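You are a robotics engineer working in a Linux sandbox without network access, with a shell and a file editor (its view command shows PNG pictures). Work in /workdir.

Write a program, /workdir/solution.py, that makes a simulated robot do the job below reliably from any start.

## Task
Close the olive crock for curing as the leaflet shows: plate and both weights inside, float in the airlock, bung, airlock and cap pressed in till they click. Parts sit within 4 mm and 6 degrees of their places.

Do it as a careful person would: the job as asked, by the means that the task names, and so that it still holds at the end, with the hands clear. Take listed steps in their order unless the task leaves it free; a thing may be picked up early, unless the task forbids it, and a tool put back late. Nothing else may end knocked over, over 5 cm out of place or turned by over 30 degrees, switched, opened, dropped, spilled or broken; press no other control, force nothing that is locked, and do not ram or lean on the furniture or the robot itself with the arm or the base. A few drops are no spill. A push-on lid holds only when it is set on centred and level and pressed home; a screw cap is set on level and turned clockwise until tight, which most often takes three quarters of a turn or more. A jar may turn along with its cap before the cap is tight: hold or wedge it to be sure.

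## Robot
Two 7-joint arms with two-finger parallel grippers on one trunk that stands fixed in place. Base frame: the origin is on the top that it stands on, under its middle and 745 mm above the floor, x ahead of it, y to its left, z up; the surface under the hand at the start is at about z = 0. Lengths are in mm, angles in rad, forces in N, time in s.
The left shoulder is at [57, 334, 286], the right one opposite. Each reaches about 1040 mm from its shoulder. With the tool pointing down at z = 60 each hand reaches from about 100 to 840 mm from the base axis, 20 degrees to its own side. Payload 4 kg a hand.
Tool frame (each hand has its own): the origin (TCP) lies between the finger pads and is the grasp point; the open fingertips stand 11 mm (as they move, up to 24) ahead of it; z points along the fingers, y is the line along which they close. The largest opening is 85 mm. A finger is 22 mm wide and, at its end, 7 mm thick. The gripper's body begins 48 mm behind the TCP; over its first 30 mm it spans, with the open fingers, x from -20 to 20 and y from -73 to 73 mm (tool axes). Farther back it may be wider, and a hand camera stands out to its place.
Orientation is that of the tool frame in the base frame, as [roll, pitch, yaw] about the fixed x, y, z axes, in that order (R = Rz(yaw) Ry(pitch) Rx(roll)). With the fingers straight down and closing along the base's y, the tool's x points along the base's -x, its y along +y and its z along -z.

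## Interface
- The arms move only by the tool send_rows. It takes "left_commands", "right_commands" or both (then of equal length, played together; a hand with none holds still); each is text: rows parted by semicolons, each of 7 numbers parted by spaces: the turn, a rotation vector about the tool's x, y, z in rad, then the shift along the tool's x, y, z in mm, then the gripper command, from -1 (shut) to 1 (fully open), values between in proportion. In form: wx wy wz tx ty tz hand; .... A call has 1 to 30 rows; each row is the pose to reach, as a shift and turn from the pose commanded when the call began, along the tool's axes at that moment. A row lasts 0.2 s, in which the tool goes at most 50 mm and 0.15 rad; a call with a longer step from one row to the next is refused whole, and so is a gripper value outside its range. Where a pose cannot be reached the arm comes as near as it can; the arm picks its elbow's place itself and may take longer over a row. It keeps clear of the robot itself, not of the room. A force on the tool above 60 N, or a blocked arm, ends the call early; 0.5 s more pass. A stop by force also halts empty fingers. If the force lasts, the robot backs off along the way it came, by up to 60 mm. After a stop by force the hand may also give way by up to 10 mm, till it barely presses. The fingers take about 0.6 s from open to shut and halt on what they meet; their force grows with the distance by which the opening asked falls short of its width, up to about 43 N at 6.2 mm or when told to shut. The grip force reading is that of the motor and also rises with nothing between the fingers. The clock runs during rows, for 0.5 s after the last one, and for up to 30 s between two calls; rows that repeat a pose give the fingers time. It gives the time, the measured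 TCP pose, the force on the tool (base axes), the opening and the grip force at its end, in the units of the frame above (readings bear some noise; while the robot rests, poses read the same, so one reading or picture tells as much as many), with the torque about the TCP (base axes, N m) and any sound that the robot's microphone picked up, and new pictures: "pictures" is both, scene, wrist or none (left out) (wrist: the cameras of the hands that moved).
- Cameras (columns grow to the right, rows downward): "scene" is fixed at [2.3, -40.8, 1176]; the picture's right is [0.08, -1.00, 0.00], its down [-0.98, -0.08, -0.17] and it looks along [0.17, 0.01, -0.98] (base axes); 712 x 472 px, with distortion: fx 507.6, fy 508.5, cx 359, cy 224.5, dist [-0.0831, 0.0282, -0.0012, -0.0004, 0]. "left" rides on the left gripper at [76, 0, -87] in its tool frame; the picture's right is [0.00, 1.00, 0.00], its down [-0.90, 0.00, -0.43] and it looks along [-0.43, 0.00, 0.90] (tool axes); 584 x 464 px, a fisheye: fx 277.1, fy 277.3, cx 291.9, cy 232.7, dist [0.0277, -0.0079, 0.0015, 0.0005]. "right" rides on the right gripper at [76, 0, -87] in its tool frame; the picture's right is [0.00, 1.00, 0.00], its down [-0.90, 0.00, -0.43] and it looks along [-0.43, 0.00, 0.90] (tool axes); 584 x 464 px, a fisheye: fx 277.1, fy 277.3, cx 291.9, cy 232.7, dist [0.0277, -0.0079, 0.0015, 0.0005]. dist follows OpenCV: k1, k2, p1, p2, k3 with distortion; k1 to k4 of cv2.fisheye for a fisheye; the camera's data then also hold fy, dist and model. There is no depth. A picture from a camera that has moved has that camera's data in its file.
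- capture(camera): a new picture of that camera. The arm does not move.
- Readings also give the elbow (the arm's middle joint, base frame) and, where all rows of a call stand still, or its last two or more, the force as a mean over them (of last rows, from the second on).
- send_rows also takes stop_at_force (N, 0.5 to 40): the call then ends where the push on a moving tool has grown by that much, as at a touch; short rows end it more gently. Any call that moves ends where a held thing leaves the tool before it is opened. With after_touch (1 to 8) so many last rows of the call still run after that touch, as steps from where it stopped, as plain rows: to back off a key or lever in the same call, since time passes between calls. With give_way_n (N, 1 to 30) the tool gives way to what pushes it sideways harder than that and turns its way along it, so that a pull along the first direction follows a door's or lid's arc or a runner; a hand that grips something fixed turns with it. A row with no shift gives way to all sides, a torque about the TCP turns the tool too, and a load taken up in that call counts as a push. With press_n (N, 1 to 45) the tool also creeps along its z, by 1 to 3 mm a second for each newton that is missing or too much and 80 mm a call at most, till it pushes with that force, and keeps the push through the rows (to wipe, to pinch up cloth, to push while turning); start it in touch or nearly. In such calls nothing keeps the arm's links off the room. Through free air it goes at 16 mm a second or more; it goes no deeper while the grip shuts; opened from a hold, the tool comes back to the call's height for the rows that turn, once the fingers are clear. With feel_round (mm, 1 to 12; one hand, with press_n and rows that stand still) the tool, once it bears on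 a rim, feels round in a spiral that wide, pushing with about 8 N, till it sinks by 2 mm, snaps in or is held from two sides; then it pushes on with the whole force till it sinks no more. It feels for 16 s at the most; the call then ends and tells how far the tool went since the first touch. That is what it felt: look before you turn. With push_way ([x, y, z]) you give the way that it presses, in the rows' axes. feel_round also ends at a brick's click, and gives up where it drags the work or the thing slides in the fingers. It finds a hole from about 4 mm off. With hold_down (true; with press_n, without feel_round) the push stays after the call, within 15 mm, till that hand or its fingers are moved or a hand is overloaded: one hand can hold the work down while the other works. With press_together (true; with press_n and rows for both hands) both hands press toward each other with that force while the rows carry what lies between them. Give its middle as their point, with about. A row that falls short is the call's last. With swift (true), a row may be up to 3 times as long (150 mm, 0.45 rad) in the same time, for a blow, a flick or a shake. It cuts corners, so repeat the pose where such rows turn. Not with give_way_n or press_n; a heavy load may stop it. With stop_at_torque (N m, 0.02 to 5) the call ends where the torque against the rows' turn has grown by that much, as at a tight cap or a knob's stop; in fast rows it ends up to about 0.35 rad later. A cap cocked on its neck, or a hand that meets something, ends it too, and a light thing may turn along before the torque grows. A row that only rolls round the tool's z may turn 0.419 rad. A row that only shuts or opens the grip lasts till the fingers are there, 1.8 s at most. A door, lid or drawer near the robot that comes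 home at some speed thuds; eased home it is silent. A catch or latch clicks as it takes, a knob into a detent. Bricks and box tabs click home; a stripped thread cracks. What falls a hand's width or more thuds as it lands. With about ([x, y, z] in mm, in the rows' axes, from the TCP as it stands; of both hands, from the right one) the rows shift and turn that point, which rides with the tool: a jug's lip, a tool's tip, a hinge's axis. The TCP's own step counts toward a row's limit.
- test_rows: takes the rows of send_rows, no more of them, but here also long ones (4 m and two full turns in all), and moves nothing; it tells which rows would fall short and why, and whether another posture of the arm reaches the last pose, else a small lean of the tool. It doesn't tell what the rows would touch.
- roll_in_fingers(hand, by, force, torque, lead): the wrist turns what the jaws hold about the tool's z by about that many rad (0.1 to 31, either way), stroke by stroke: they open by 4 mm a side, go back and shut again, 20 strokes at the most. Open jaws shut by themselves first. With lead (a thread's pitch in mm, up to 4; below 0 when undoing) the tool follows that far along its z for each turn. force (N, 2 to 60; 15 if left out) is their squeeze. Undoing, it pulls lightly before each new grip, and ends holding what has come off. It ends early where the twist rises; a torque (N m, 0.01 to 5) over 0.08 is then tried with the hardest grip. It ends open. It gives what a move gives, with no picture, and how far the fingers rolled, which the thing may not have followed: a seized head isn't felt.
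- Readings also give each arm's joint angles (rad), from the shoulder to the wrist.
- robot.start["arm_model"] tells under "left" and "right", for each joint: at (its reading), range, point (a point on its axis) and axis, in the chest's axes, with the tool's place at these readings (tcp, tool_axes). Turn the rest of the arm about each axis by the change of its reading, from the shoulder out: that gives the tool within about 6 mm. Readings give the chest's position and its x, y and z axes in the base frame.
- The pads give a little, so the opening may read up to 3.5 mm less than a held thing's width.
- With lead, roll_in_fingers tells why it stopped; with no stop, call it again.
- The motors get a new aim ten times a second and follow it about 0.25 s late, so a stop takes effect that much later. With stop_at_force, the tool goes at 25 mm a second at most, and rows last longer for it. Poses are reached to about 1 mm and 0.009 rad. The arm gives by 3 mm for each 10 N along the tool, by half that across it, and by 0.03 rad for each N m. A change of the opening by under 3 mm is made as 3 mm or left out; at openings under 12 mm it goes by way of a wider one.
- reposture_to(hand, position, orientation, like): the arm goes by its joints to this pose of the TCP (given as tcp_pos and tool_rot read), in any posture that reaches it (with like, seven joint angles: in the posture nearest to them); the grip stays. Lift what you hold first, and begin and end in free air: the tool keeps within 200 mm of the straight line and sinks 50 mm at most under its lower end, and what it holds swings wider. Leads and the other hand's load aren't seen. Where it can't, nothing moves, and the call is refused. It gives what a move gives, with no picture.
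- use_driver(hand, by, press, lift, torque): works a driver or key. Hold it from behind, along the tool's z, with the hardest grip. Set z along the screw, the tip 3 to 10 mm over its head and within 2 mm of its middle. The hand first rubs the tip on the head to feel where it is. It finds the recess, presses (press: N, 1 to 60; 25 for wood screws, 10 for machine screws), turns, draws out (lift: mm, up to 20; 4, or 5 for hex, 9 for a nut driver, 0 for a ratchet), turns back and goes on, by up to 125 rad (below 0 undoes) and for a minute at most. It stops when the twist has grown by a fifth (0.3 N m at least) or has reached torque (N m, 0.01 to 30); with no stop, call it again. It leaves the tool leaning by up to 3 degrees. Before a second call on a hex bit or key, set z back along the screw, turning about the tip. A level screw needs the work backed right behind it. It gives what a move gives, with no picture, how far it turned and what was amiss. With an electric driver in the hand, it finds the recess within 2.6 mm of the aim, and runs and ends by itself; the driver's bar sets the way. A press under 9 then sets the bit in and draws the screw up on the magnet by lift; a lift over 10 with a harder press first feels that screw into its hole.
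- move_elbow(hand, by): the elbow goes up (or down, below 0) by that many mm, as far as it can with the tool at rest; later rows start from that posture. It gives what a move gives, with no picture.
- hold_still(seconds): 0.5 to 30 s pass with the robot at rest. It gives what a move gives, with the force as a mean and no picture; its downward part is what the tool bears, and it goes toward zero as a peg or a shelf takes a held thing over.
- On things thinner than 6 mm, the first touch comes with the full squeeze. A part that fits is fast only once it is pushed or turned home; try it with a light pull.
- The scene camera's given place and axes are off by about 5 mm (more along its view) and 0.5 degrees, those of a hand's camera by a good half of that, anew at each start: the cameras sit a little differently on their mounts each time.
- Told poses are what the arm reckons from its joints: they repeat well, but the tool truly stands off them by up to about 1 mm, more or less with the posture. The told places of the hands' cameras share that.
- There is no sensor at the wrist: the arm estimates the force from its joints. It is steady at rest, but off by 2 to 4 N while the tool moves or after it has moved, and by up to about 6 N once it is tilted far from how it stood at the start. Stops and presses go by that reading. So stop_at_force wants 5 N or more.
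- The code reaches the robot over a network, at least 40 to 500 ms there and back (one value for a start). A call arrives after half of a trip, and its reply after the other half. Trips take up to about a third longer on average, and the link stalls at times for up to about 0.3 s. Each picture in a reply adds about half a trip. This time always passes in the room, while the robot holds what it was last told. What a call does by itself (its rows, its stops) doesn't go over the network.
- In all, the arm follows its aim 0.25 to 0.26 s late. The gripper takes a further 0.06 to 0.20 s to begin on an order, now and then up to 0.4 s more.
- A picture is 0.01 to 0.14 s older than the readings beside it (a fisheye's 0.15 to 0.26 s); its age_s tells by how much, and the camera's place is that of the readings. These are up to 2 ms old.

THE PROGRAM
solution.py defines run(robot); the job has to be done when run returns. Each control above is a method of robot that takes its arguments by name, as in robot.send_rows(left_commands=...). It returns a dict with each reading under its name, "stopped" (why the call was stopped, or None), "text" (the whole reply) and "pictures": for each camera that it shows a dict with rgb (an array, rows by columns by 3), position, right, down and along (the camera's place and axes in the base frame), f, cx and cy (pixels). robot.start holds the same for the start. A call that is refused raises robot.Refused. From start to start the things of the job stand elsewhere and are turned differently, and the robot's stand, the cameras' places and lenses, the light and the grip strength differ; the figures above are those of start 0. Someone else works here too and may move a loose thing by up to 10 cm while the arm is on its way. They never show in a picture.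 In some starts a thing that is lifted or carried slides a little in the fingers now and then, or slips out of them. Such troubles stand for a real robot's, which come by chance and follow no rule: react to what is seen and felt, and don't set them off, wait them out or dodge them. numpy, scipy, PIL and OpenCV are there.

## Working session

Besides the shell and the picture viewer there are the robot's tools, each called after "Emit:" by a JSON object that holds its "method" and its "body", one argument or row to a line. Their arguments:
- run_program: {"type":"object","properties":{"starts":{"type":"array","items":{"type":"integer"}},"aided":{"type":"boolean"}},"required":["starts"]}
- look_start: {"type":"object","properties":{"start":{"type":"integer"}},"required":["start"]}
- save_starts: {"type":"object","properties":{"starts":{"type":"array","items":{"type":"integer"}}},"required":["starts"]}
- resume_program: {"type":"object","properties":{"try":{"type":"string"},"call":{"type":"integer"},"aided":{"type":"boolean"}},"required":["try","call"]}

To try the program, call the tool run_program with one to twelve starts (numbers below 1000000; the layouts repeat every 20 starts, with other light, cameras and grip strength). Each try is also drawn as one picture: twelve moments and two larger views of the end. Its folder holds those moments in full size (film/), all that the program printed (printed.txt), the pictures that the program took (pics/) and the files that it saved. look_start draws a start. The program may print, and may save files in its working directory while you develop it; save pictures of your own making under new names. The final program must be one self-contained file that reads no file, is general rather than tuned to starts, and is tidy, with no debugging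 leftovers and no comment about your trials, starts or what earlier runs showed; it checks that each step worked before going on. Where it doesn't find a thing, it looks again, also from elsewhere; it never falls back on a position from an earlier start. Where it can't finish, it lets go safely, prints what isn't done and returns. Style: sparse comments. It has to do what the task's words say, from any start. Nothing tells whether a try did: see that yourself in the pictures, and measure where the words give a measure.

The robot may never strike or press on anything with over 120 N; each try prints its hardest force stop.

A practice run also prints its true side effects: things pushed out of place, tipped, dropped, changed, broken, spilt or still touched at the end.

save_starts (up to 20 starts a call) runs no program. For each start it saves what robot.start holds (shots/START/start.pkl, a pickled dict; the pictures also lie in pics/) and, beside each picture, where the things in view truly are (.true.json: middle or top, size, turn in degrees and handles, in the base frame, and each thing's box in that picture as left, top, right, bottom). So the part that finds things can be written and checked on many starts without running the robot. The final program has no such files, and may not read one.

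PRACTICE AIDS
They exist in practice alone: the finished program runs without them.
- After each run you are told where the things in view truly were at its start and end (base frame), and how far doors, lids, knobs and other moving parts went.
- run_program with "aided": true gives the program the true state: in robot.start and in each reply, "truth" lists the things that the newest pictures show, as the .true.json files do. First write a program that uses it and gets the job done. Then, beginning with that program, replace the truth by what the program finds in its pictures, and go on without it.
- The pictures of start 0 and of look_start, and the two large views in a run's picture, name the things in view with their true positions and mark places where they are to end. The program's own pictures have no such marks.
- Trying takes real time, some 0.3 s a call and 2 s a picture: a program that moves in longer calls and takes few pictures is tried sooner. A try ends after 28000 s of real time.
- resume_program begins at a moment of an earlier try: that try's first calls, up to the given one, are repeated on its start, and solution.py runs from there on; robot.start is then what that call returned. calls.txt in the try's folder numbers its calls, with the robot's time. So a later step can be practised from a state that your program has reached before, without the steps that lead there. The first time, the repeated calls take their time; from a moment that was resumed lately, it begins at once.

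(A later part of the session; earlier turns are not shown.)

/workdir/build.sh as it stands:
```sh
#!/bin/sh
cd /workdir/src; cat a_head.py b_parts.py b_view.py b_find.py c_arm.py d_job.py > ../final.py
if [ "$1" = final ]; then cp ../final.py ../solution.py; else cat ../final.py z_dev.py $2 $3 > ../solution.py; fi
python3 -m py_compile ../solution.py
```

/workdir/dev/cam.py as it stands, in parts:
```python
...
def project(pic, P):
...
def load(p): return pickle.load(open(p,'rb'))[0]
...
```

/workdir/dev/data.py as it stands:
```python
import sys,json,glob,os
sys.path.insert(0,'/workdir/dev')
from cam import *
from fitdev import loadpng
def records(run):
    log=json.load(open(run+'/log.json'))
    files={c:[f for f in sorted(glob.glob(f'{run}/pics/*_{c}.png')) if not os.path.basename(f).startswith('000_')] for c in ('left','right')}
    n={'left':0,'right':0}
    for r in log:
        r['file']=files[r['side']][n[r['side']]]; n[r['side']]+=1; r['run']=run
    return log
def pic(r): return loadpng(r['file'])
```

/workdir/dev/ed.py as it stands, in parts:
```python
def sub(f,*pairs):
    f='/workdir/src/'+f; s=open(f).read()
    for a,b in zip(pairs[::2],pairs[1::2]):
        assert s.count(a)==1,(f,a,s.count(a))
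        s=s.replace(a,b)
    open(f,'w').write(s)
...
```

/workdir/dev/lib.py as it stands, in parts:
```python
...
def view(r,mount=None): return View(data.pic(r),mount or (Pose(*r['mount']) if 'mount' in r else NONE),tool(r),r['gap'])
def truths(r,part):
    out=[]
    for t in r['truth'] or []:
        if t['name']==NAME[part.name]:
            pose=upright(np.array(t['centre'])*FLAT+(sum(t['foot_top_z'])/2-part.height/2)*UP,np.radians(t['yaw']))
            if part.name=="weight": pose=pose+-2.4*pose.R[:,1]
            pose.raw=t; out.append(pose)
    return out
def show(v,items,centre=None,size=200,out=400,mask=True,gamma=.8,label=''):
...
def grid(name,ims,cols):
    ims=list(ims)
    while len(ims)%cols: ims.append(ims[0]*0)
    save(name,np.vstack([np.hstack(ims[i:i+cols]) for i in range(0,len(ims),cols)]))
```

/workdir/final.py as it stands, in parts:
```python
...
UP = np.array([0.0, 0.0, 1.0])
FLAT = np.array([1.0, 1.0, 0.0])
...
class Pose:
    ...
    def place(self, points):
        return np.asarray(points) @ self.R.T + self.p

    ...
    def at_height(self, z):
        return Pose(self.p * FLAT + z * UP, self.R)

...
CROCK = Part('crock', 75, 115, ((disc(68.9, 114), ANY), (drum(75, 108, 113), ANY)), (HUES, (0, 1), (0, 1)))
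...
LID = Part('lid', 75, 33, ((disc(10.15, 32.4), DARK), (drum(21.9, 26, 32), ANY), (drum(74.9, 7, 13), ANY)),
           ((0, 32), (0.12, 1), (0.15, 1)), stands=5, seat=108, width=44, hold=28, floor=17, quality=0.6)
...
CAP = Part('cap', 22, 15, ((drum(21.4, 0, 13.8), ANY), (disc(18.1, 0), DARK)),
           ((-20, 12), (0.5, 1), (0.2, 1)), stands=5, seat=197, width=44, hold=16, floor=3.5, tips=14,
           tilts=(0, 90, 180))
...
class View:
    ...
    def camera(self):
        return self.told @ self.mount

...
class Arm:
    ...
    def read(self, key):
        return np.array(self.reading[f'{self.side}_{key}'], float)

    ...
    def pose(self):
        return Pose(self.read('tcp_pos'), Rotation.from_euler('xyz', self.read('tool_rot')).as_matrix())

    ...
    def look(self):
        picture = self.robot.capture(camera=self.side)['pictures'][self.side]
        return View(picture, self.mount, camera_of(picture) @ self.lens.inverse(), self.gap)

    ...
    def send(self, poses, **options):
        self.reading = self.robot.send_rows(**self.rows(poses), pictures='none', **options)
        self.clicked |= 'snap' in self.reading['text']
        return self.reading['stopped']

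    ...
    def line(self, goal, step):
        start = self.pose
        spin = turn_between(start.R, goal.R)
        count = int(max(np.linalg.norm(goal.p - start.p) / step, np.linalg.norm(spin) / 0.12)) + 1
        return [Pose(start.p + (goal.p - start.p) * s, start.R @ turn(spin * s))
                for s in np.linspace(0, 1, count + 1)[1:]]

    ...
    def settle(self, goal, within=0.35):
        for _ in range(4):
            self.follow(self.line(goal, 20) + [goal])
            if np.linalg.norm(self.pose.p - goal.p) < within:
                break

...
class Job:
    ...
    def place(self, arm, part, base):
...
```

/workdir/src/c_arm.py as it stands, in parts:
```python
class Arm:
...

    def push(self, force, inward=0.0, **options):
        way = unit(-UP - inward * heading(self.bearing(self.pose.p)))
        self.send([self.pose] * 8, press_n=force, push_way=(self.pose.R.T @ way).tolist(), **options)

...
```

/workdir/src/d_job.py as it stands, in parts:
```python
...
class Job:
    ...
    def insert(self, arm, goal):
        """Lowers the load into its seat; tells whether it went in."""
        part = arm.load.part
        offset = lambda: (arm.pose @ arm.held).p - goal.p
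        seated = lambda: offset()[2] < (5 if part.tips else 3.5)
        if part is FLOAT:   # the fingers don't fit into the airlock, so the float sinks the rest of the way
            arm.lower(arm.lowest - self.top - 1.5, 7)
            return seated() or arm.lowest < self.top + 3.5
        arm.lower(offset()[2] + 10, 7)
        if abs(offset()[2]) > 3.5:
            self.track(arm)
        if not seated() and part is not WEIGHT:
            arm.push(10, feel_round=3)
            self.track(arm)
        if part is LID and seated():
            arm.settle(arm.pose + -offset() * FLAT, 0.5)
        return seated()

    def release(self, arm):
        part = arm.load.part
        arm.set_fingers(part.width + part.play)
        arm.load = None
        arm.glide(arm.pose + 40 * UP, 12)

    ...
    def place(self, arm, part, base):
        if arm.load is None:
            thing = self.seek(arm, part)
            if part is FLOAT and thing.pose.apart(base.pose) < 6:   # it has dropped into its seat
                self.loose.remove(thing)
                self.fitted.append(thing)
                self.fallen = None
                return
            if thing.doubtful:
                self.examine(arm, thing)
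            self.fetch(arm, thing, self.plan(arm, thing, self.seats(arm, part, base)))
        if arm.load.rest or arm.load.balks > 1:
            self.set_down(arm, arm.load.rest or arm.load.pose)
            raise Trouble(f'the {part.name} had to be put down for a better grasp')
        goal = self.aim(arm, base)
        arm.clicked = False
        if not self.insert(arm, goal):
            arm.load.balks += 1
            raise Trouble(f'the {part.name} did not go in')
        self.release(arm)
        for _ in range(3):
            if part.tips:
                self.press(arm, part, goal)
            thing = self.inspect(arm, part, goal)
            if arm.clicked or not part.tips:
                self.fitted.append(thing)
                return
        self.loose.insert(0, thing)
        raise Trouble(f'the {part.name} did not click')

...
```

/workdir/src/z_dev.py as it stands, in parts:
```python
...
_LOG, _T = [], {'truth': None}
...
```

View /workdir/runs/035_start133/film.png

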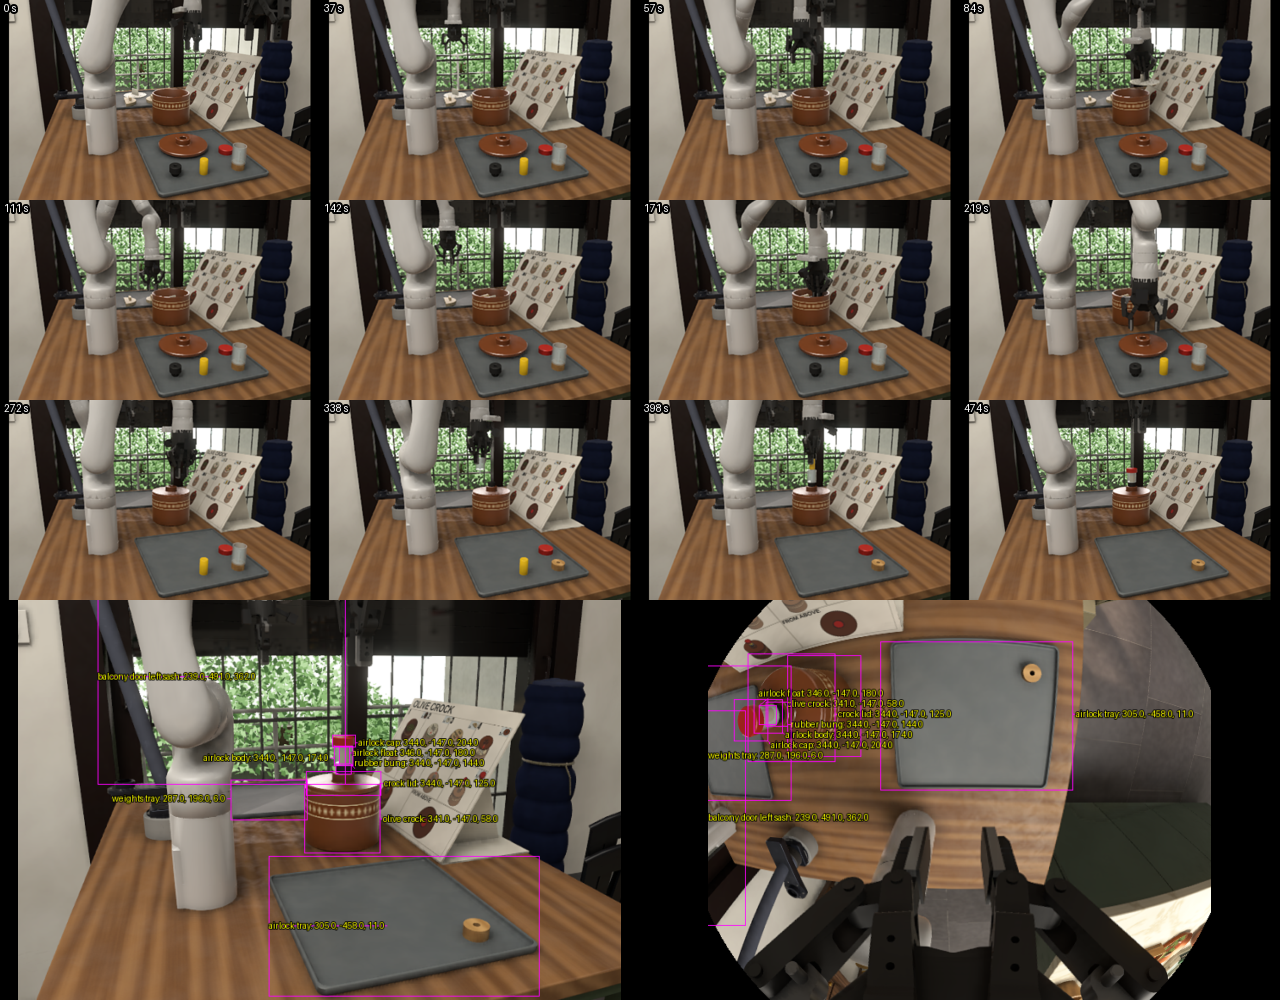

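```bash
cd /workdir; for r in runs/026_start73 runs/027_start77 runs/026_start72 runs/027_start78; do echo == $r; awk '/DONE weight/{n++} n>=2' $r/out.txt | grep -E "mount|crock|lid|DONE|inserted" | cut -c1-190 | head -40; done
```

```text
== runs/026_start73
 230.6 DONE weight off [0.1, 0.3, 0.0]
   find #27 lid t0 r25: 0.77 [292.1, -404.7, 2.5] err=[-2.9, -1.7, -2.5]
   find #27 lid t0 r25: 0.84 [292.0, -404.7, 2.9] err=[-3.0, -1.7, -2.1]
   find #27 lid t0 r25: 0.84 [292.0, -404.7, 3.2] err=[-3.0, -1.7, -1.8]
   find #28 lid t0 r25: 0.60 [292.2, -403.9, 3.6] err=[-2.8, -0.9, -1.4]
   find #28 lid t0 r25: 0.73 [292.1, -403.9, 3.6] err=[-2.9, -0.9, -1.4]
   find #28 lid t0 r25: 0.84 [292.1, -404.0, 3.7] err=[-2.9, -1.0, -1.3]
   find #29 lid t0 r25: 0.57 [295.5, -404.1, 3.5] err=[0.5, -1.1, -1.5]
   find #29 lid t0 r25: 0.73 [295.5, -404.1, 3.6] err=[0.5, -1.1, -1.4]
   find #29 lid t0 r25: 0.78 [295.5, -404.0, 3.7] err=[0.5, -1.0, -1.3]
   find #30 lid t0 r25: 0.81 [295.0, -403.9, 2.0] err=[0.0, -0.9, -3.0]
   find #30 lid t0 r25: 0.84 [294.9, -403.9, 2.6] err=[-0.1, -0.9, -2.4]
   find #30 lid t0 r25: 0.84 [294.9, -403.9, 2.9] err=[-0.1, -0.9, -2.1]
  mount right [-1.02  0.63 -1.11] [-0.1  -0.15  0.24]
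   find #31 crock t0 r25: 0.63 [340.5, -149.6, 0.0] err=[-0.5, -2.6, 0.0]
 268.7 PLAN lid at [294.0, -404.0, 5.0] tilt 0 lean 0 relay False twist 4.50 room 60
   find #32 lid t0 r25: 0.79 [293.9, -405.0, 3.7] err=[-1.1, -2.0, -1.3]
   find #33 lid t0 r12: 0.68 [293.8, -405.2, 4.6] err=[-1.2, -2.2, -0.4]
   find #34 lid t0 r12: 0.61 [294.2, -403.4, 5.7] err=[-0.8, -0.4, 0.7]
   find #35 crock t0 r20: 0.48 [339.6, -147.1, 0.0] err=[-1.4, -0.1, 0.0]
   inserted True off [-0.5, 0.0, 0.1] foot-seat 0.1
   find #37 lid t0 r15: 0.60 [340.3, -149.9, 108.0] err=[-0.7, -0.9, 0.0]
 318.2 DONE lid off [-0.1, -0.3, 0.0]
   find #41 lid t0 r20: 0.64 [341.7, -150.5, 108.0] err=[0.7, -1.5, 0.0]
   inserted True off [0.2, 0.2, 0.6] foot-seat 0.6
 387.6 DONE bung off [0.1, -1.1, 0.0]
   inserted True off [0.1, 0.7, 2.1] foot-seat 2.1
 453.5 DONE airlock off [0.0, 0.2, 0.0]
   inserted True off [-0.4, 0.2, 22.7] foot-seat 22.7
 505.2 DONE float off [-0.5, -0.8, 0.0]
   inserted True off [0.1, 0.2, 1.1] foot-seat 1.1
 567.6 DONE cap off [-0.4, -0.7, 0.0]
== runs/027_start77
 217.2 DONE weight off [-0.3, -1.1, 0.0]
   find #25 lid t0 r25: 0.86 [348.2, -151.7, -0.1] err=[3.2, 1.3, -5.1]
   find #25 lid t0 r25: 0.88 [348.2, -151.7, 0.2] err=[3.2, 1.3, -4.8]
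   find #25 lid t0 r25: 0.83 [348.1, -151.7, 0.4] err=[3.1, 1.3, -4.6]
   find #26 lid t0 r25: 0.63 [347.4, -150.4, 0.6] err=[2.4, 2.6, -4.4]
   find #26 lid t0 r25: 0.79 [347.4, -150.5, 0.6] err=[2.4, 2.5, -4.4]
   find #26 lid t0 r25: 0.64 [347.4, -150.5, 0.7] err=[2.4, 2.5, -4.3]
   find #27 lid t0 r25: 0.54 [343.4, -157.5, -0.6] err=[-1.6, -4.5, -5.6]
   find #27 lid t0 r25: 0.75 [342.4, -156.4, 1.2] err=[-2.6, -3.4, -3.8]
   find #27 lid t0 r25: 0.62 [342.3, -156.4, 1.3] err=[-2.7, -3.4, -3.7]
   find #28 lid t0 r25: 0.85 [342.4, -156.0, -1.4] err=[-2.6, -3.0, -6.4]
   find #28 lid t0 r25: 0.86 [342.3, -156.0, -0.8] err=[-2.7, -3.0, -5.8]
   find #28 lid t0 r25: 0.82 [342.1, -156.0, -0.2] err=[-2.9, -3.0, -5.2]
  mount right [ 3.06 -0.67 -4.21] [-0.35  0.16 -0.04]
   find #29 crock t0 r25: 0.64 [400.0, 125.1, 0.0] err=[-0.0, -0.9, 0.0]
 254.5 PLAN lid at [345.0, -154.0, 5.0] tilt 0 lean 0 relay False twist 1.80 room 64
   find #30 lid t0 r25: 0.78 [344.8, -153.3, 4.7] err=[-0.2, -0.3, -0.3]
   find #31 lid t0 r12: 0.68 [345.0, -153.6, 5.5] err=[0.0, -0.6, 0.5]
   find #32 lid t0 r12: 0.62 [345.0, -153.6, 5.2] err=[0.0, -0.6, 0.2]
   find #33 crock t0 r20: 0.50 [399.8, 124.1, 0.0] err=[-0.2, -1.9, 0.0]
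   inserted True off [0.2, -0.3, -0.1] foot-seat -0.1
   find #35 lid t0 r15: 0.58 [400.7, 123.7, 108.0] err=[0.7, -0.3, 0.0]
 307.3 DONE lid off [1.0, -0.6, 0.0]
   find #39 lid t0 r20: 0.54 [400.4, 123.1, 108.0] err=[0.4, -0.9, 0.0]
   inserted True off [-0.2, 0.4, 1.5] foot-seat 1.5
 372.1 DONE bung off [0.7, 0.4, 0.0]
   inserted True off [-0.2, 0.5, 2.8] foot-seat 2.8
 437.1 DONE airlock off [-0.2, -0.3, 0.0]
   inserted True off [-0.7, 0.3, 22.2] foot-seat 22.2
 490.7 DONE float off [-0.3, 0.2, 0.0]
   inserted True off [0.0, 0.5, 1.0] foot-seat 1.0
 564.1 DONE cap off [0.0, -0.5, 0.0]
== runs/026_start72
 200.5 DONE weight off [0.4, -0.7, 0.0]
   find #27 lid t0 r25: 0.86 [343.0, -153.0, 4.0] err=[-2.0, -0.0, -1.0]
   find #27 lid t0 r25: 0.90 [342.9, -153.0, 4.6] err=[-2.1, -0.0, -0.4]
   find #27 lid t0 r25: 0.87 [342.9, -153.0, 4.8] err=[-2.1, 0.0, -0.2]
   find #28 lid t0 r25: 0.61 [342.5, -152.3, 5.2] err=[-2.5, 0.7, 0.2]
   find #28 lid t0 r25: 0.82 [342.5, -152.3, 5.2] err=[-2.5, 0.7, 0.2]
   find #28 lid t0 r25: 0.73 [342.5, -152.4, 5.3] err=[-2.5, 0.6, 0.3]
   find #29 lid t0 r25: 0.53 [348.2, -155.1, 2.8] err=[3.2, -2.1, -2.2]
   find #29 lid t0 r25: 0.80 [346.8, -153.8, 5.1] err=[1.8, -0.8, 0.1]
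   find #29 lid t0 r25: 0.72 [346.8, -153.8, 5.1] err=[1.8, -0.8, 0.1]
   find #30 lid t0 r25: 0.84 [347.0, -153.3, 1.8] err=[2.0, -0.3, -3.2]
   find #30 lid t0 r25: 0.87 [347.0, -153.3, 2.3] err=[2.0, -0.3, -2.7]
   find #30 lid t0 r25: 0.86 [346.9, -153.4, 2.6] err=[1.9, -0.4, -2.4]
  mount right [-1.29 -2.8  -0.62] [-0.29 -0.04  0.09]
   find #31 crock t0 r25: 0.72 [388.4, 121.1, 0.0] err=[-0.6, 0.1, 0.0]
 233.6 PLAN lid at [345.0, -153.0, 5.0] tilt 0 lean 0 relay False twist 1.80 room 64
   find #32 lid t0 r25: 0.82 [344.6, -153.1, 5.2] err=[-0.4, -0.1, 0.2]
   find #33 lid t0 r12: 0.70 [344.6, -152.8, 5.5] err=[-0.4, 0.2, 0.5]
   find #34 lid t0 r12: 0.69 [344.4, -152.9, 5.8] err=[-0.6, 0.1, 0.8]
   find #35 crock t0 r20: 0.54 [388.3, 120.1, 0.0] err=[-0.7, -0.9, 0.0]
   inserted True off [-0.2, 0.3, 0.0] foot-seat 0.0
   find #37 lid t0 r15: 0.64 [387.3, 121.5, 108.0] err=[0.3, 0.5, 0.0]
 280.1 DONE lid off [-0.9, 1.2, 0.0]
   find #41 lid t0 r20: 0.65 [387.1, 121.2, 108.0] err=[0.1, 0.2, 0.0]
   inserted True off [-1.1, -0.4, 0.9] foot-seat 0.9
 337.5 DONE bung off [-0.0, -0.3, 0.0]
   inserted True off [0.5, -0.0, 2.0] foot-seat 2.0
 394.9 DONE airlock off [1.1, 1.4, 0.0]
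   inserted True off [-0.6, -0.3, 22.5] foot-seat 22.5
 443.1 DONE float off [-1.0, 0.7, 0.0]
   inserted True off [0.3, -0.2, 0.9] foot-seat 0.9
 498.9 DONE cap off [-0.6, -0.1, 0.0]
== runs/027_start78
 200.6 DONE weight off [0.7, -0.2, 0.0]
   find #26 lid t0 r25: 0.84 [344.6, -147.4, 3.6] err=[-0.4, 5.6, -1.4]
   find #26 lid t0 r25: 0.87 [344.5, -147.4, 3.9] err=[-0.5, 5.6, -1.1]
   find #26 lid t0 r25: 0.83 [344.5, -147.4, 4.1] err=[-0.5, 5.6, -0.9]
   find #27 lid t0 r25: 0.62 [343.9, -147.8, 4.5] err=[-1.1, 5.2, -0.5]
   find #27 lid t0 r25: 0.81 [343.9, -147.8, 4.6] err=[-1.1, 5.2, -0.4]
   find #27 lid t0 r25: 0.66 [343.9, -147.8, 4.7] err=[-1.1, 5.2, -0.3]
   find #28 lid t0 r25: 0.62 [346.0, -157.3, 4.6] err=[1.0, -4.3, -0.4]
   find #28 lid t0 r25: 0.78 [346.0, -157.2, 4.7] err=[1.0, -4.2, -0.3]
   find #28 lid t0 r25: 0.66 [345.9, -157.1, 4.8] err=[0.9, -4.1, -0.2]
   find #29 lid t0 r25: 0.85 [346.0, -157.5, 2.2] err=[1.0, -4.5, -2.8]
   find #29 lid t0 r25: 0.83 [345.6, -157.4, 3.7] err=[0.6, -4.4, -1.3]
   find #29 lid t0 r25: 0.79 [345.4, -157.4, 4.5] err=[0.4, -4.4, -0.5]
  mount right [ 0.87 -3.75 -2.26] [0.03 0.19 0.2 ]
   find #30 crock t0 r25: 0.66 [410.9, 131.3, 0.0] err=[-0.1, 0.3, 0.0]
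 234.4 PLAN lid at [345.0, -152.0, 5.0] tilt 0 lean 0 relay False twist 1.80 room 64
   find #31 lid t0 r25: 0.80 [344.8, -152.4, 4.9] err=[-0.2, 0.6, -0.1]
   find #32 lid t0 r12: 0.68 [345.0, -152.7, 5.5] err=[0.0, 0.3, 0.5]
   find #33 lid t0 r12: 0.68 [345.0, -152.5, 5.8] err=[-0.0, 0.5, 0.8]
   find #34 crock t0 r20: 0.52 [410.6, 130.6, 0.0] err=[-0.4, -0.4, 0.0]
   inserted True off [0.1, 0.3, -0.1] foot-seat -0.1
   find #36 lid t0 r15: 0.63 [411.3, 131.8, 108.0] err=[0.3, 0.8, 0.0]
 284.6 DONE lid off [0.6, 0.8, 0.0]
   find #40 lid t0 r20: 0.62 [411.3, 131.6, 108.0] err=[0.3, 0.6, 0.0]
   inserted True off [-0.2, -1.4, 2.0] foot-seat 2.0
 351.6 DONE bung off [-0.4, -2.0, 0.0]
   inserted True off [0.1, -0.1, 2.4] foot-seat 2.4
 416.2 DONE airlock off [-2.4, 1.1, 0.0]
   inserted True off [0.7, 0.2, 22.8] foot-seat 22.8
 460.1 DONE float off [0.7, 0.5, 0.0]
   inserted True off [0.7, -0.3, 1.2] foot-seat 1.2
 525.1 DONE cap off [-0.4, -0.1, 0.0]
```

```bash
cd /workdir/dev && cat > c5.py <<'E'
from lib import *
ims=[]
for run,i in (('026_start73',31),('026_start73',35),('027_start77',29),('027_start77',33)):
    r=data.records('/workdir/runs/'+run)[i]; v=view(r); t=truths(r,CROCK)[0].at_height(0)
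    print(r['tag'],v.camera.p.round(),t.p)
    ims.append(show(v,[(CROCK,t)],centre=v.project(t.place([0,0,114])),size=260,out=700,gamma=.6,label=f'{run} {i}'))
grid('c5',ims,2)
E
python3 c5.py; grep -n "def save" -A4 cam.py
```

```text
follow_crock<persist weight [ 326. -134.  334.] [ 341. -147.    0.]
track<aim lid [ 347. -172.  272.] [ 341. -147.    0.]
follow_crock<persist weight [379. 137. 336.] [400. 126.   0.]
track<aim lid [381. 129. 275.] [400. 126.   0.]
31:def save(n,im): cv2.imwrite('/workdir/view/'+n+'.png',np.ascontiguousarray(im[...,::-1]) if im.ndim==3 else im)
32-def ticks(im,res,step=10):
33-    im=im.copy()
34-    for k in range(-200,201,step):
35-        x=int(round((im.shape[1]-1)/2+k/res)); y=int(round((im.shape[0]-1)/2+k/res))
```

View /workdir/view/c5.png

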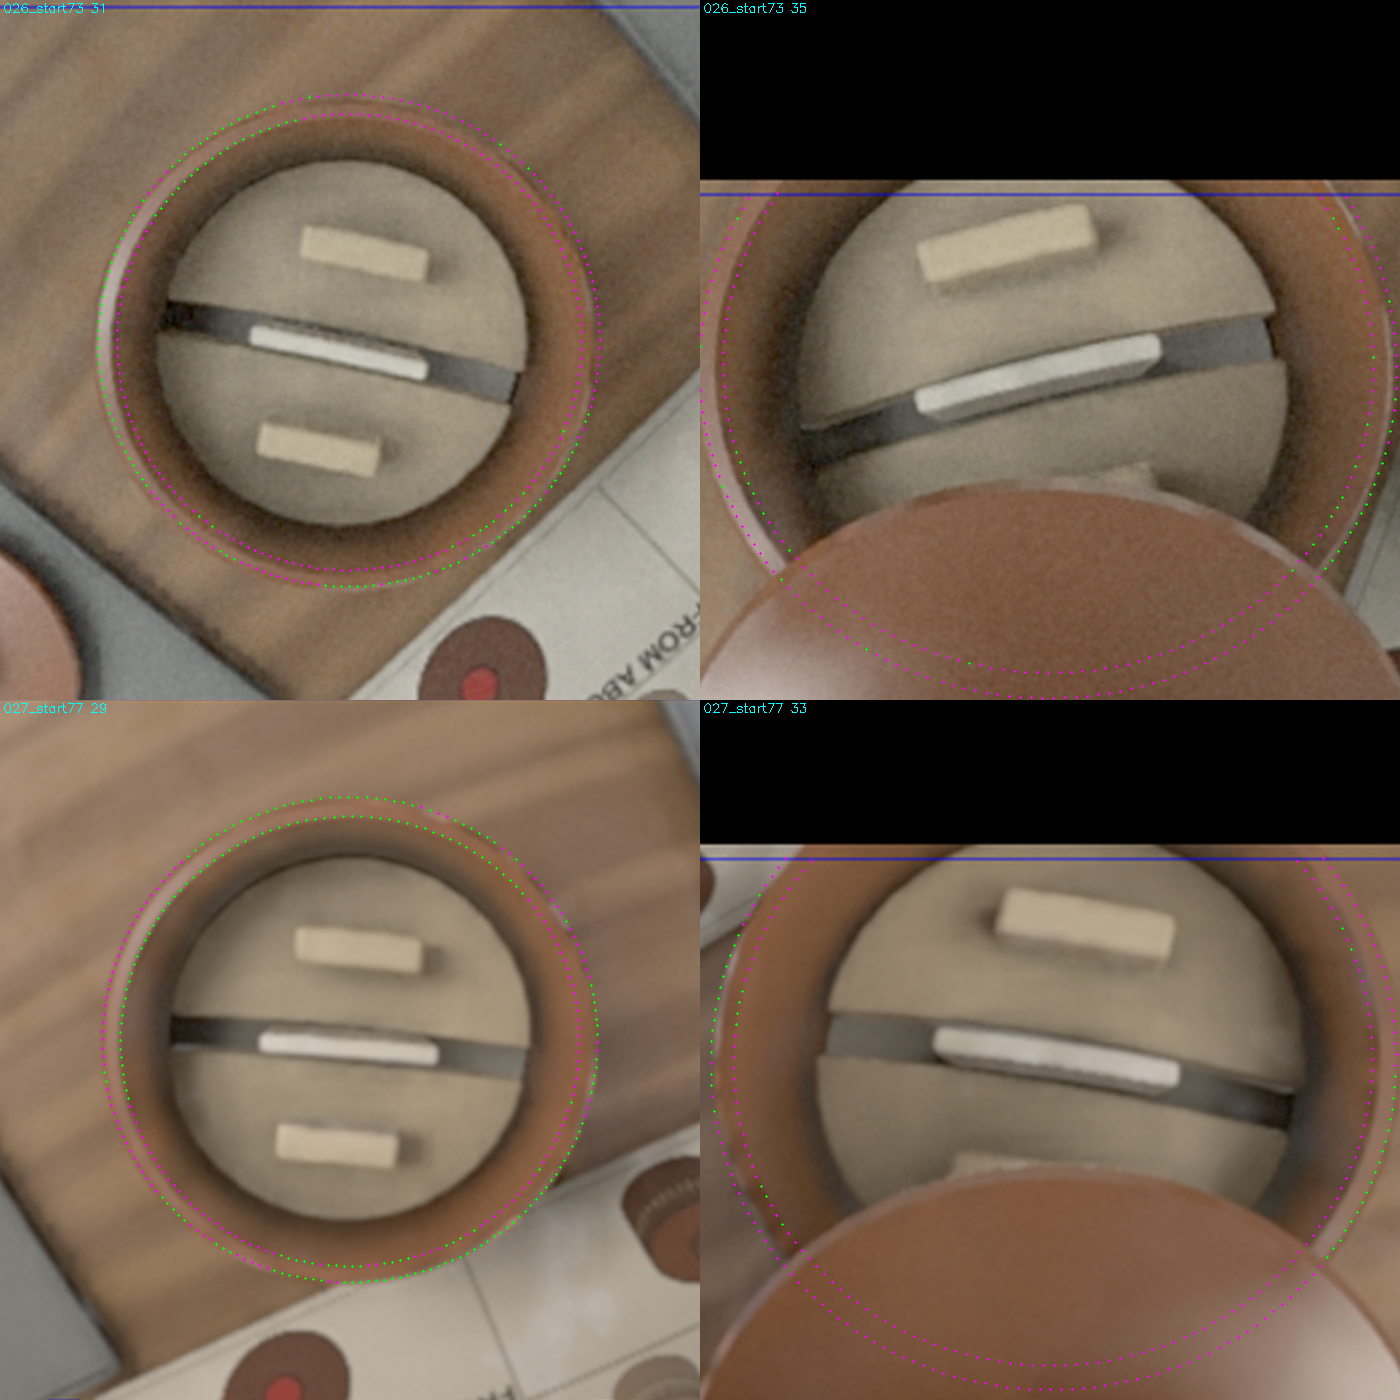

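```bash
cd /workdir && cp final.py final_v1.py && cp -r src src_v1 && cat dev/ed.py && cat > src/x_feel.py <<'E'


STEPS = (((LID, CROCK),),)


def _rel(arm):
    arm.look()
    t = {x['name']: x for x in _T['truth'] or []}
    return [t[n]['centre'] + [t[n]['tilt']] for n in ('olive crock', 'crock lid') if n in t]


_release = Job.release


def _feel(self, arm):
    rest = arm.pose
    print('FEEL start', rest.p, _rel(arm))
    for force, step in ((6, 0.5), (5, 0.35), (7, 0.7)):
        middle = rest + 1.5 * UP
        for way in np.eye(3)[:2]:
            ends = []
            for side in (-1, 1):
                arm.settle(middle, 0.5)
                hit = arm.send(arm.line(middle + 8 * side * way, step), stop_at_force=force)
                ends.append(arm.pose.p)
                print('FEEL  ', bool(hit), (arm.pose.p - rest.p).round(1), arm.read('contact_force'), _rel(arm))
            middle += way * (way @ (np.mean(ends, 0) - middle.p))
        arm.settle(middle, 0.3)
        print('FEEL middle', force, (middle.p - rest.p).round(2), _rel(arm))
    arm.settle(middle + -1.5 * UP, 0.3)
    _release(self, arm)


Job.release = _feel
E
./build.sh dev x_feel.py && echo built
```

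```text
def sub(f,*pairs):
    f='/workdir/src/'+f; s=open(f).read()
    for a,b in zip(pairs[::2],pairs[1::2]):
        assert s.count(a)==1,(f,a,s.count(a))
        s=s.replace(a,b)
    open(f,'w').write(s)
def between(f,a,b,new):
    f='/workdir/src/'+f; s=open(f).read(); i=s.index(a); j=s.index(b,i) if b else len(s)
    open(f,'w').write(s[:i]+new+s[j:])
built
```

Emit:
{"method": "run_program", "body": {
  "starts": [73,77,72],
  "aided": true
}}

```text
start 73: the program ran to its end; ended at 246 s after 153 calls; force stops 0; side effects: none; picture: runs/036_start73/film.png
truly, at the start (base frame, mm): olive crock middle [341.0, -147.0, 58.0], turned -88.0 degrees; pressing plate middle [271.0, 269.0, 24.0], turned -63.0 degrees; half-moon weight middle [222.0, 128.0, 22.0], turned -93.0 degrees; half-moon weight middle [330.0, 122.0, 22.0], turned 87.0 degrees; crock lid middle [295.0, -403.0, 22.0], turned -90.0 degrees; airlock float middle [293.0, -553.0, 25.0], turned -90.0 degrees; rubber bung middle [222.0, -540.0, 19.0], turned 21.0 degrees; airlock body middle [390.0, -558.0, 38.0], turned -90.0 degrees; airlock cap middle [405.0, -470.0, 13.0], turned -90.0 degrees; olive crock leaflet middle [564.0, -115.0, 133.0], turned -90.0 degrees; airlock tray middle [305.0, -458.0, 11.0], turned -90.0 degrees; grooved pillar middle [246.0, -563.0, -110.0], turned -90.0 degrees; folded teal t-shirt middle [455.0, -456.0, -148.0], turned -91.0 degrees
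truly, at the end (base frame, mm): olive crock middle [342.0, -148.0, 58.0], turned -88.0 degrees; pressing plate middle [271.0, 269.0, 24.0], turned -63.0 degrees; half-moon weight middle [222.0, 128.0, 22.0], turned -93.0 degrees; half-moon weight middle [330.0, 122.0, 22.0], turned 87.0 degrees; crock lid middle [342.0, -148.0, 125.0], turned -42.0 degrees; airlock float middle [293.0, -553.0, 25.0], turned -90.0 degrees; rubber bung middle [222.0, -540.0, 19.0], turned 21.0 degrees; airlock body middle [390.0, -558.0, 38.0], turned -90.0 degrees; airlock cap middle [405.0, -470.0, 13.0], turned -90.0 degrees; balcony door left sash middle [239.0, 491.0, 362.0], slid to 0.0 (shut 0.0, open 600.0); airlock tray middle [305.0, -458.0, 11.0], turned -90.0 degrees; weights tray middle [287.0, 196.0, 6.0], turned -93.0 degrees
truly, parts that move: balcony door left sash slides from 0 (shut) to 600 (open) mm: 0 at the start, 0 to 0 on the way, 0 at the end
, -147.0, 126.0, 1]]
FEEL   True [-2.6  0.7  2.5] [ 1.7 -0.1 -3.5] [[341.0, -148.0, 58.0, 0], [339.0, -149.0, 127.0, 1]]
FEEL   True [3.  0.6 1.1] [ 0.1  0.8 -3.6] [[342.0, -148.0, 58.0, 0], [344.0, -148.0, 126.0, 1]]
FEEL   True [ 0.8 -2.4  2.9] [ 0.8  1.4 -2.2] [[342.0, -148.0, 58.0, 0], [342.0, -152.0, 128.0, 1]]
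FEEL   True [0.3 4.7 0.8] [ 0.3  0.  -1.9] [[342.0, -148.0, 58.0, 0], [341.0, -145.0, 126.0, 1]]
FEEL middle 7 [0.2  1.15 1.5 ] [[342.0, -148.0, 58.0, 0], [342.0, -148.0, 127.0, 1]]

start 77: the program ran to its end; ended at 246 s after 148 calls; force stops 0; side effects: none; picture: runs/036_start77/film.png
truly, at the start (base frame, mm): olive crock middle [400.0, 126.0, 58.0], turned 77.0 degrees; pressing plate middle [307.0, 543.0, 24.0], turned -58.0 degrees; half-moon weight middle [270.0, 398.0, 22.0], turned -88.0 degrees; half-moon weight middle [378.0, 401.0, 22.0], turned 92.0 degrees; crock lid middle [345.0, -153.0, 22.0], turned -90.0 degrees; airlock float middle [343.0, -303.0, 25.0], turned -90.0 degrees; rubber bung middle [90.0, -110.0, 14.0], turned 43.0 degrees; airlock body middle [440.0, -308.0, 38.0], turned -90.0 degrees; airlock cap middle [455.0, -220.0, 13.0], turned -90.0 degrees; olive crock leaflet middle [605.0, 127.0, 133.0], turned -90.0 degrees; airlock tray middle [355.0, -208.0, 11.0], turned -90.0 degrees; weights tray middle [329.0, 472.0, 6.0], turned -88.0 degrees
truly, at the end (base frame, mm): olive crock middle [400.0, 126.0, 58.0], turned 77.0 degrees; pressing plate middle [307.0, 543.0, 24.0], turned -58.0 degrees; half-moon weight middle [270.0, 398.0, 22.0], turned -88.0 degrees; half-moon weight middle [378.0, 401.0, 22.0], turned 92.0 degrees; crock lid middle [400.0, 125.0, 125.0], turned -67.0 degrees; airlock float middle [343.0, -303.0, 25.0], turned -90.0 degrees; rubber bung middle [90.0, -110.0, 14.0], turned 43.0 degrees; airlock body middle [440.0, -308.0, 38.0], turned -90.0 degrees; airlock cap middle [455.0, -220.0, 13.0], turned -90.0 degrees; balcony door left sash middle [289.0, 741.0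, 362.0], slid to 0.0 (shut 0.0, open 600.0); weights tray middle [329.0, 472.0, 6.0], turned -88.0 degrees; airlock tray middle [355.0, -208.0, 11.0], turned -90.0 degrees
truly, parts that move: balcony door left sash slides from 0 (shut) to 600 (open) mm: 0 at the start, 0 to 0 on the way, 0 at the end
400.0, 126.0, 126.0, 0]]
FEEL   True [-1.8  0.6  1.8] [ 1.8 -0.6 -5.3] [[400.0, 126.0, 58.0, 0], [399.0, 125.0, 126.0, 0]]
FEEL   True [1.  0.2 0.8] [-0.8 -2.5 -4.9] [[400.0, 126.0, 58.0, 0], [402.0, 125.0, 126.0, 0]]
FEEL   True [-0.8 -1.1  2.3] [ 1.6 -1.  -4.1] [[400.0, 126.0, 58.0, 0], [400.0, 124.0, 127.0, 1]]
FEEL   True [-0.4  2.4  0.9] [ 1.  -3.1 -6. ] [[400.0, 126.0, 58.0, 0], [400.0, 127.0, 125.0, 0]]
FEEL middle 7 [-0.4   0.65  1.5 ] [[400.0, 126.0, 58.0, 0], [400.0, 125.0, 126.0, 0]]

start 72: the program ran to its end; ended at 199 s after 139 calls; force stops 0; side effects: none; picture: runs/036_start72/film.png
truly, at the start (base frame, mm): olive crock middle [389.0, 121.0, 58.0], turned -170.0 degrees; pressing plate middle [312.0, 567.0, 24.0], turned -63.0 degrees; half-moon weight middle [253.0, 406.0, 22.0], turned -154.0 degrees; half-moon weight middle [372.0, 420.0, 22.0], turned 87.0 degrees; crock lid middle [345.0, -153.0, 22.0], turned -90.0 degrees; airlock float middle [343.0, -303.0, 25.0], turned -90.0 degrees; rubber bung middle [199.0, -83.0, 14.0], turned -111.0 degrees; airlock body middle [440.0, -308.0, 38.0], turned -90.0 degrees; airlock cap middle [455.0, -220.0, 13.0], turned -90.0 degrees; olive crock leaflet middle [605.0, 127.0, 133.0], turned -90.0 degrees; airlock tray middle [355.0, -208.0, 11.0], turned -90.0 degrees; weights tray middle [329.0, 494.0, 6.0], turned -93.0 degrees
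truly, at the end (base frame, mm): olive crock middle [389.0, 121.0, 58.0], turned -170.0 degrees; pressing plate middle [312.0, 567.0, 24.0], turned -63.0 degrees; half-moon weight middle [253.0, 406.0, 22.0], turned -154.0 degrees; half-moon weight middle [372.0, 420.0, 22.0], turned 87.0 degrees; crock lid middle [388.0, 121.0, 125.0], turned -66.0 degrees; airlock float middle [343.0, -303.0, 25.0], turned -90.0 degrees; rubber bung middle [199.0, -83.0, 14.0], turned -111.0 degrees; airlock body middle [440.0, -308.0, 38.0], turned -90.0 degrees; airlock cap middle [455.0, -220.0, 13.0], turned -90.0 degrees; balcony door left sash middle [289.0, 741.0, 362.0], slid to 0.0 (shut 0.0, open 600.0); weights tray middle [329.0, 494.0, 6.0], turned -93.0 degrees; airlock tray middle [355.0, -208.0, 11.0], turned -90.0 degrees
truly, parts that move: balcony door left sash slides from 0 (shut) to 600 (open) mm: 0 at the start, 0 to 0 on the way, 0 at the end
 0], [390.0, 121.0, 126.0, 0]]
FEEL   True [-1.5 -0.2  1.8] [ 1.2  0.2 -4. ] [[389.0, 121.0, 58.0, 0], [387.0, 121.0, 126.0, 0]]
FEEL   True [2.5 0.6 1. ] [-0.4 -1.  -3.8] [[389.0, 121.0, 58.0, 0], [390.0, 121.0, 125.0, 1]]
FEEL   True [ 0.3 -2.   2.4] [ 0.2  1.8 -4.8] [[389.0, 121.0, 58.0, 0], [389.0, 119.0, 127.0, 0]]
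FEEL   True [0.7 1.8 0.9] [ 0.4 -1.5 -5.5] [[389.0, 121.0, 58.0, 0], [389.0, 123.0, 125.0, 0]]
FEEL middle 7 [ 0.5 -0.1  1.5] [[389.0, 121.0, 58.0, 0], [389.0, 121.0, 126.0, 0]]
```

```bash
cd /workdir && for r in 73 77 72; do echo == $r; grep -E "FEEL|inserted|DONE|track" runs/036_start$r/out.txt | sed 's/\.0,/,/g' | cut -c1-150; done; grep -A3 "FEEL start" runs/036_start73/out.txt | cut -c1-420
```

```text
== 73
   track #10 [1.2, -0.6, 39.2] foot-seat 36.4 gap 44.0 err=[-0.3, -0.8, 0.6]
   track #11 [1.2, -0.8, 39.1] foot-seat 15.7 gap 44.0 err=[-0.3, -1.2, 0.5]
   inserted True off [-0.4, -0.1, 0.6] foot-seat 0.6
FEEL start [ 341.1 -150.6  147.7] [[341, -147, 58, 0], [341, -149, 125, 0]]
FEEL   True [-2.7  0.1  2.7] [ 1.3  0.6 -2. ] [[341, -147, 58, 0], [338, -149, 127, 0]]
FEEL   True [2.7 0.3 1. ] [-0.8  0.1 -2.7] [[341, -148, 58, 0], [344, -149, 126, 0]]
FEEL   True [ 0.6 -1.5  1.4] [-1.2  2.2 -3.8] [[341, -148, 58, 0], [342, -150, 126, 0]]
FEEL   True [-0.3  4.5  1.4] [ 0.3 -1.9 -3.5] [[341, -148, 58, 0], [341, -145, 126, 0]]
FEEL middle 6 [0.  1.5 1.5] [[341, -148, 58, 0], [341, -148, 126, 0]]
FEEL   True [-2.5  0.6  1.7] [ 1.7 -0.7 -3.7] [[341, -148, 58, 0], [339, -148, 127, 1]]
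FEEL   True [3.9 0.3 3. ] [-0.4 -0.3 -3.8] [[341, -148, 58, 0], [345, -149, 128, 1]]
FEEL   True [ 0.8 -0.8  1.5] [-0.1  1.4 -3.4] [[341, -148, 58, 0], [342, -150, 126, 0]]
FEEL   True [1.  4.4 1.3] [-1.3 -0.4 -3.2] [[341, -148, 58, 0], [342, -145, 126, 1]]
FEEL middle 5 [0.7 1.8 1.5] [[341, -148, 58, 0], [342, -147, 126, 1]]
FEEL   True [-2.6  0.7  2.5] [ 1.7 -0.1 -3.5] [[341, -148, 58, 0], [339, -149, 127, 1]]
FEEL   True [3.  0.6 1.1] [ 0.1  0.8 -3.6] [[342, -148, 58, 0], [344, -148, 126, 1]]
FEEL   True [ 0.8 -2.4  2.9] [ 0.8  1.4 -2.2] [[342, -148, 58, 0], [342, -152, 128, 1]]
FEEL   True [0.3 4.7 0.8] [ 0.3  0.  -1.9] [[342, -148, 58, 0], [341, -145, 126, 1]]
FEEL middle 7 [0.2  1.15 1.5 ] [[342, -148, 58, 0], [342, -148, 127, 1]]
 234.2 DONE lid off [0.5, 0.1, 0.0]
== 77
   track #10 [-0.5, 0.1, 38.4] foot-seat 37.9 gap 42.3 err=[-0.1, -0.4, 0.2]
   track #11 [-0.7, 0.2, 38.8] foot-seat 15.4 gap 42.3 err=[-0.4, -1.1, -0.3]
   inserted True off [0.2, 0.5, 0.2] foot-seat 0.2
FEEL start [400.7 124.7 147. ] [[400, 126, 58, 0], [401, 125, 125, 0]]
FEEL   True [-2.2  0.1  1.9] [ 2.4  0.1 -4.4] [[400, 126, 58, 0], [399, 125, 127, 0]]
FEEL   True [1.2 0.8 0.6] [-1.5 -0.3 -5.6] [[400, 126, 58, 0], [402, 126, 125, 0]]
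FEEL   True [-0.5 -0.9  1.8] [ 0.8 -0.4 -6.3] [[400, 126, 58, 0], [400, 124, 126, 0]]
FEEL   True [-0.1  2.5  1.3] [ 3.1 -2.5 -4.2] [[400, 126, 58, 0], [400, 127, 126, 0]]
FEEL middle 6 [-0.5  0.8  1.5] [[400, 126, 58, 0], [400, 126, 127, 0]]
FEEL   True [-2.6  0.3  2.8] [ 2.1 -0.7 -3.2] [[400, 126, 58, 0], [398, 125, 127, 0]]
FEEL   True [ 0.9 -0.1  1.3] [ 0.3  0.6 -5.9] [[400, 126, 58, 0], [402, 125, 126, 0]]
FEEL   True [-0.7 -0.8  1.8] [ 0.6  0.3 -6.5] [[400, 126, 58, 0], [400, 124, 126, 0]]
FEEL   True [-0.4  2.4  1.3] [ 1.  -2.6 -4.6] [[400, 126, 58, 0], [400, 127, 126, 0]]
FEEL middle 5 [-0.85  0.8   1.5 ] [[400, 126, 58, 0], [400, 126, 126, 0]]
FEEL   True [-1.8  0.6  1.8] [ 1.8 -0.6 -5.3] [[400, 126, 58, 0], [399, 125, 126, 0]]
FEEL   True [1.  0.2 0.8] [-0.8 -2.5 -4.9] [[400, 126, 58, 0], [402, 125, 126, 0]]
FEEL   True [-0.8 -1.1  2.3] [ 1.6 -1.  -4.1] [[400, 126, 58, 0], [400, 124, 127, 1]]
FEEL   True [-0.4  2.4  0.9] [ 1.  -3.1 -6. ] [[400, 126, 58, 0], [400, 127, 125, 0]]
FEEL middle 7 [-0.4   0.65  1.5 ] [[400, 126, 58, 0], [400, 125, 126, 0]]
 232.8 DONE lid off [0.5, 0.3, 0.0]
== 72
   track #10 [0.5, 0.4, 43.3] foot-seat 31.9 gap 42.5 err=[-0.7, 1.1, 0.2]
   track #11 [0.6, 0.7, 43.5] foot-seat 16.3 gap 42.5 err=[0, 0, 0.3]
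   inserted True off [0.4, -0.2, -0.0] foot-seat -0.0
FEEL start [388.2 121.  151.5] [[389, 121, 58, 0], [389, 121, 125, 0]]
FEEL   True [-1.4 -0.1  1.3] [ 1.6 -0.1 -4.4] [[389, 121, 58, 0], [387, 121, 126, 0]]
FEEL   True [2.1 0.4 1.6] [-2.5 -0.4 -4.9] [[389, 121, 58, 0], [390, 121, 126, 0]]
FEEL   True [ 0.4 -2.   2. ] [ 0.7  0.8 -4.8] [[389, 121, 58, 0], [389, 119, 127, 0]]
FEEL   True [0.7 1.7 2.3] [-1.3 -1.9 -4.5] [[389, 121, 58, 0], [389, 122, 126, 0]]
FEEL middle 6 [ 0.35 -0.15  1.5 ] [[389, 121, 58, 0], [389, 121, 126, 0]]
FEEL   True [-1.4 -0.3  2.2] [ 1.5 -0.5 -4.8] [[389, 121, 58, 0], [387, 121, 127, 0]]
FEEL   True [ 2.1 -0.3  0.8] [-2.8  0.4 -5.1] [[389, 121, 58, 0], [390, 121, 126, 0]]
FEEL   True [-0.2 -2.   1.8] [ 0.   1.8 -5.2] [[389, 121, 58, 0], [388, 119, 126, 0]]
FEEL   True [0.  2.1 0.8] [-1.2 -0.7 -4.6] [[389, 121, 58, 0], [389, 123, 125, 1]]
FEEL middle 5 [0.35 0.05 1.5 ] [[389, 121, 58, 0], [390, 121, 126, 0]]
FEEL   True [-1.5 -0.2  1.8] [ 1.2  0.2 -4. ] [[389, 121, 58, 0], [387, 121, 126, 0]]
FEEL   True [2.5 0.6 1. ] [-0.4 -1.  -3.8] [[389, 121, 58, 0], [390, 121, 125, 1]]
FEEL   True [ 0.3 -2.   2.4] [ 0.2  1.8 -4.8] [[389, 121, 58, 0], [389, 119, 127, 0]]
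FEEL   True [0.7 1.8 0.9] [ 0.4 -1.5 -5.5] [[389, 121, 58, 0], [389, 123, 125, 0]]
FEEL middle 7 [ 0.5 -0.1  1.5] [[389, 121, 58, 0], [389, 121, 126, 0]]
 188.0 DONE lid off [0.1, 0.4, 0.0]
FEEL start [ 341.1 -150.6  147.7] [[341.0, -147.0, 58.0, 0], [341.0, -149.0, 125.0, 0]]
   114.7 right {'stop_at_force': 6} p=[338.4, -150.5, 150.4] F=[1.3, 0.6, -2.0] gap=44.0 ["stopped in row 12 (right hand): the force on the tool changed by as much as was asked; the commanded pose now lies on the row's line, as far"]
FEEL   True [-2.7  0.1  2.7] [ 1.3  0.6 -2. ] [[341.0, -147.0, 58.0, 0], [338.0, -149.0, 127.0, 0]]
   120.9 right {'stop_at_force': 6} p=[343.8, -150.3, 148.7] F=[-0.8, 0.1, -2.7] gap=44.0 ["stopped in row 12 (right hand): the force on the tool changed by as much as was asked; the commanded pose now lies on the row's line, as far"]
```

```bash
cd /workdir/dev && python3 - <<'E'
from ed import *
sub('c_arm.py','''    def push(self, force''','''    def nudge(self, shift):
        """Creeps that far, or until something pushes back; tells whether it did."""
        return bool(self.send(self.line(self.pose + shift, 0.5), stop_at_force=6))

    def feel_middle(self):
        """Touches the wall round the load on four sides and sets the load down midway."""
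        middle = self.pose + 1.5 * UP
        for way in np.eye(3)[:2]:
            touches = []
            for side in (-1, 1):
                self.settle(middle, 0.5)
                if self.nudge(8 * side * way):
                    touches.append(way @ (self.pose.p - middle.p))
            if len(touches) == 2:
                middle += np.mean(touches) * way
        self.settle(middle, 0.5)
        self.settle(middle + -1.5 * UP)

    def push(self, force''')
sub('d_job.py','''        if part is LID and seated():
            arm.settle(arm.pose + -offset() * FLAT, 0.5)
        return seated()
''','''        return seated()

    def centre(self, arm, goal):
        """The lid has play: it is centred by feel and, as the pushes shift it, drawn back with the cap."""
        crock, axis = self.fitted[0], lambda: (arm.pose @ arm.held).p * FLAT
        if np.linalg.norm(crock.pose.p - axis()) < 5:
            arm.nudge(crock.pose.p - axis())
        if arm.load.part is LID:
            arm.feel_middle()
            crock.pose = Pose(axis(), crock.pose.R)
        return Pose(axis() + goal.p[2] * UP, goal.R)
''','''        self.release(arm)
        for _ in range(3):
''','''        if part in (LID, CAP):
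            goal = self.centre(arm, goal)
        self.release(arm)
        for _ in range(3):
''')
E
cd .. && cat > src/x_feel.py <<'E'


STEPS = STEPS[1:]


def _rel(arm):
    arm.look()
    t = {x['name']: x for x in _T['truth'] or []}
    return [[int(v) for v in t[n]['centre']] + [t[n]['tilt']] for n in ('olive crock', 'crock lid', 'airlock float', 'airlock cap') if n in t]


_centre = Job.centre


def _c(self, arm, goal):
    print('  FEEL before', arm.load.part.name, (self.fitted[0].pose.p - (arm.pose @ arm.held).p).round(1)[:2], _rel(arm))
    g = _centre(self, arm, goal)
    print('  FEEL after ', (self.fitted[0].pose.p - (arm.pose @ arm.held).p).round(1)[:2], (g.p - goal.p).round(1), _rel(arm))
    return g


Job.centre = _c
E
./build.sh dev x_feel.py && echo built
```

```text
built
```

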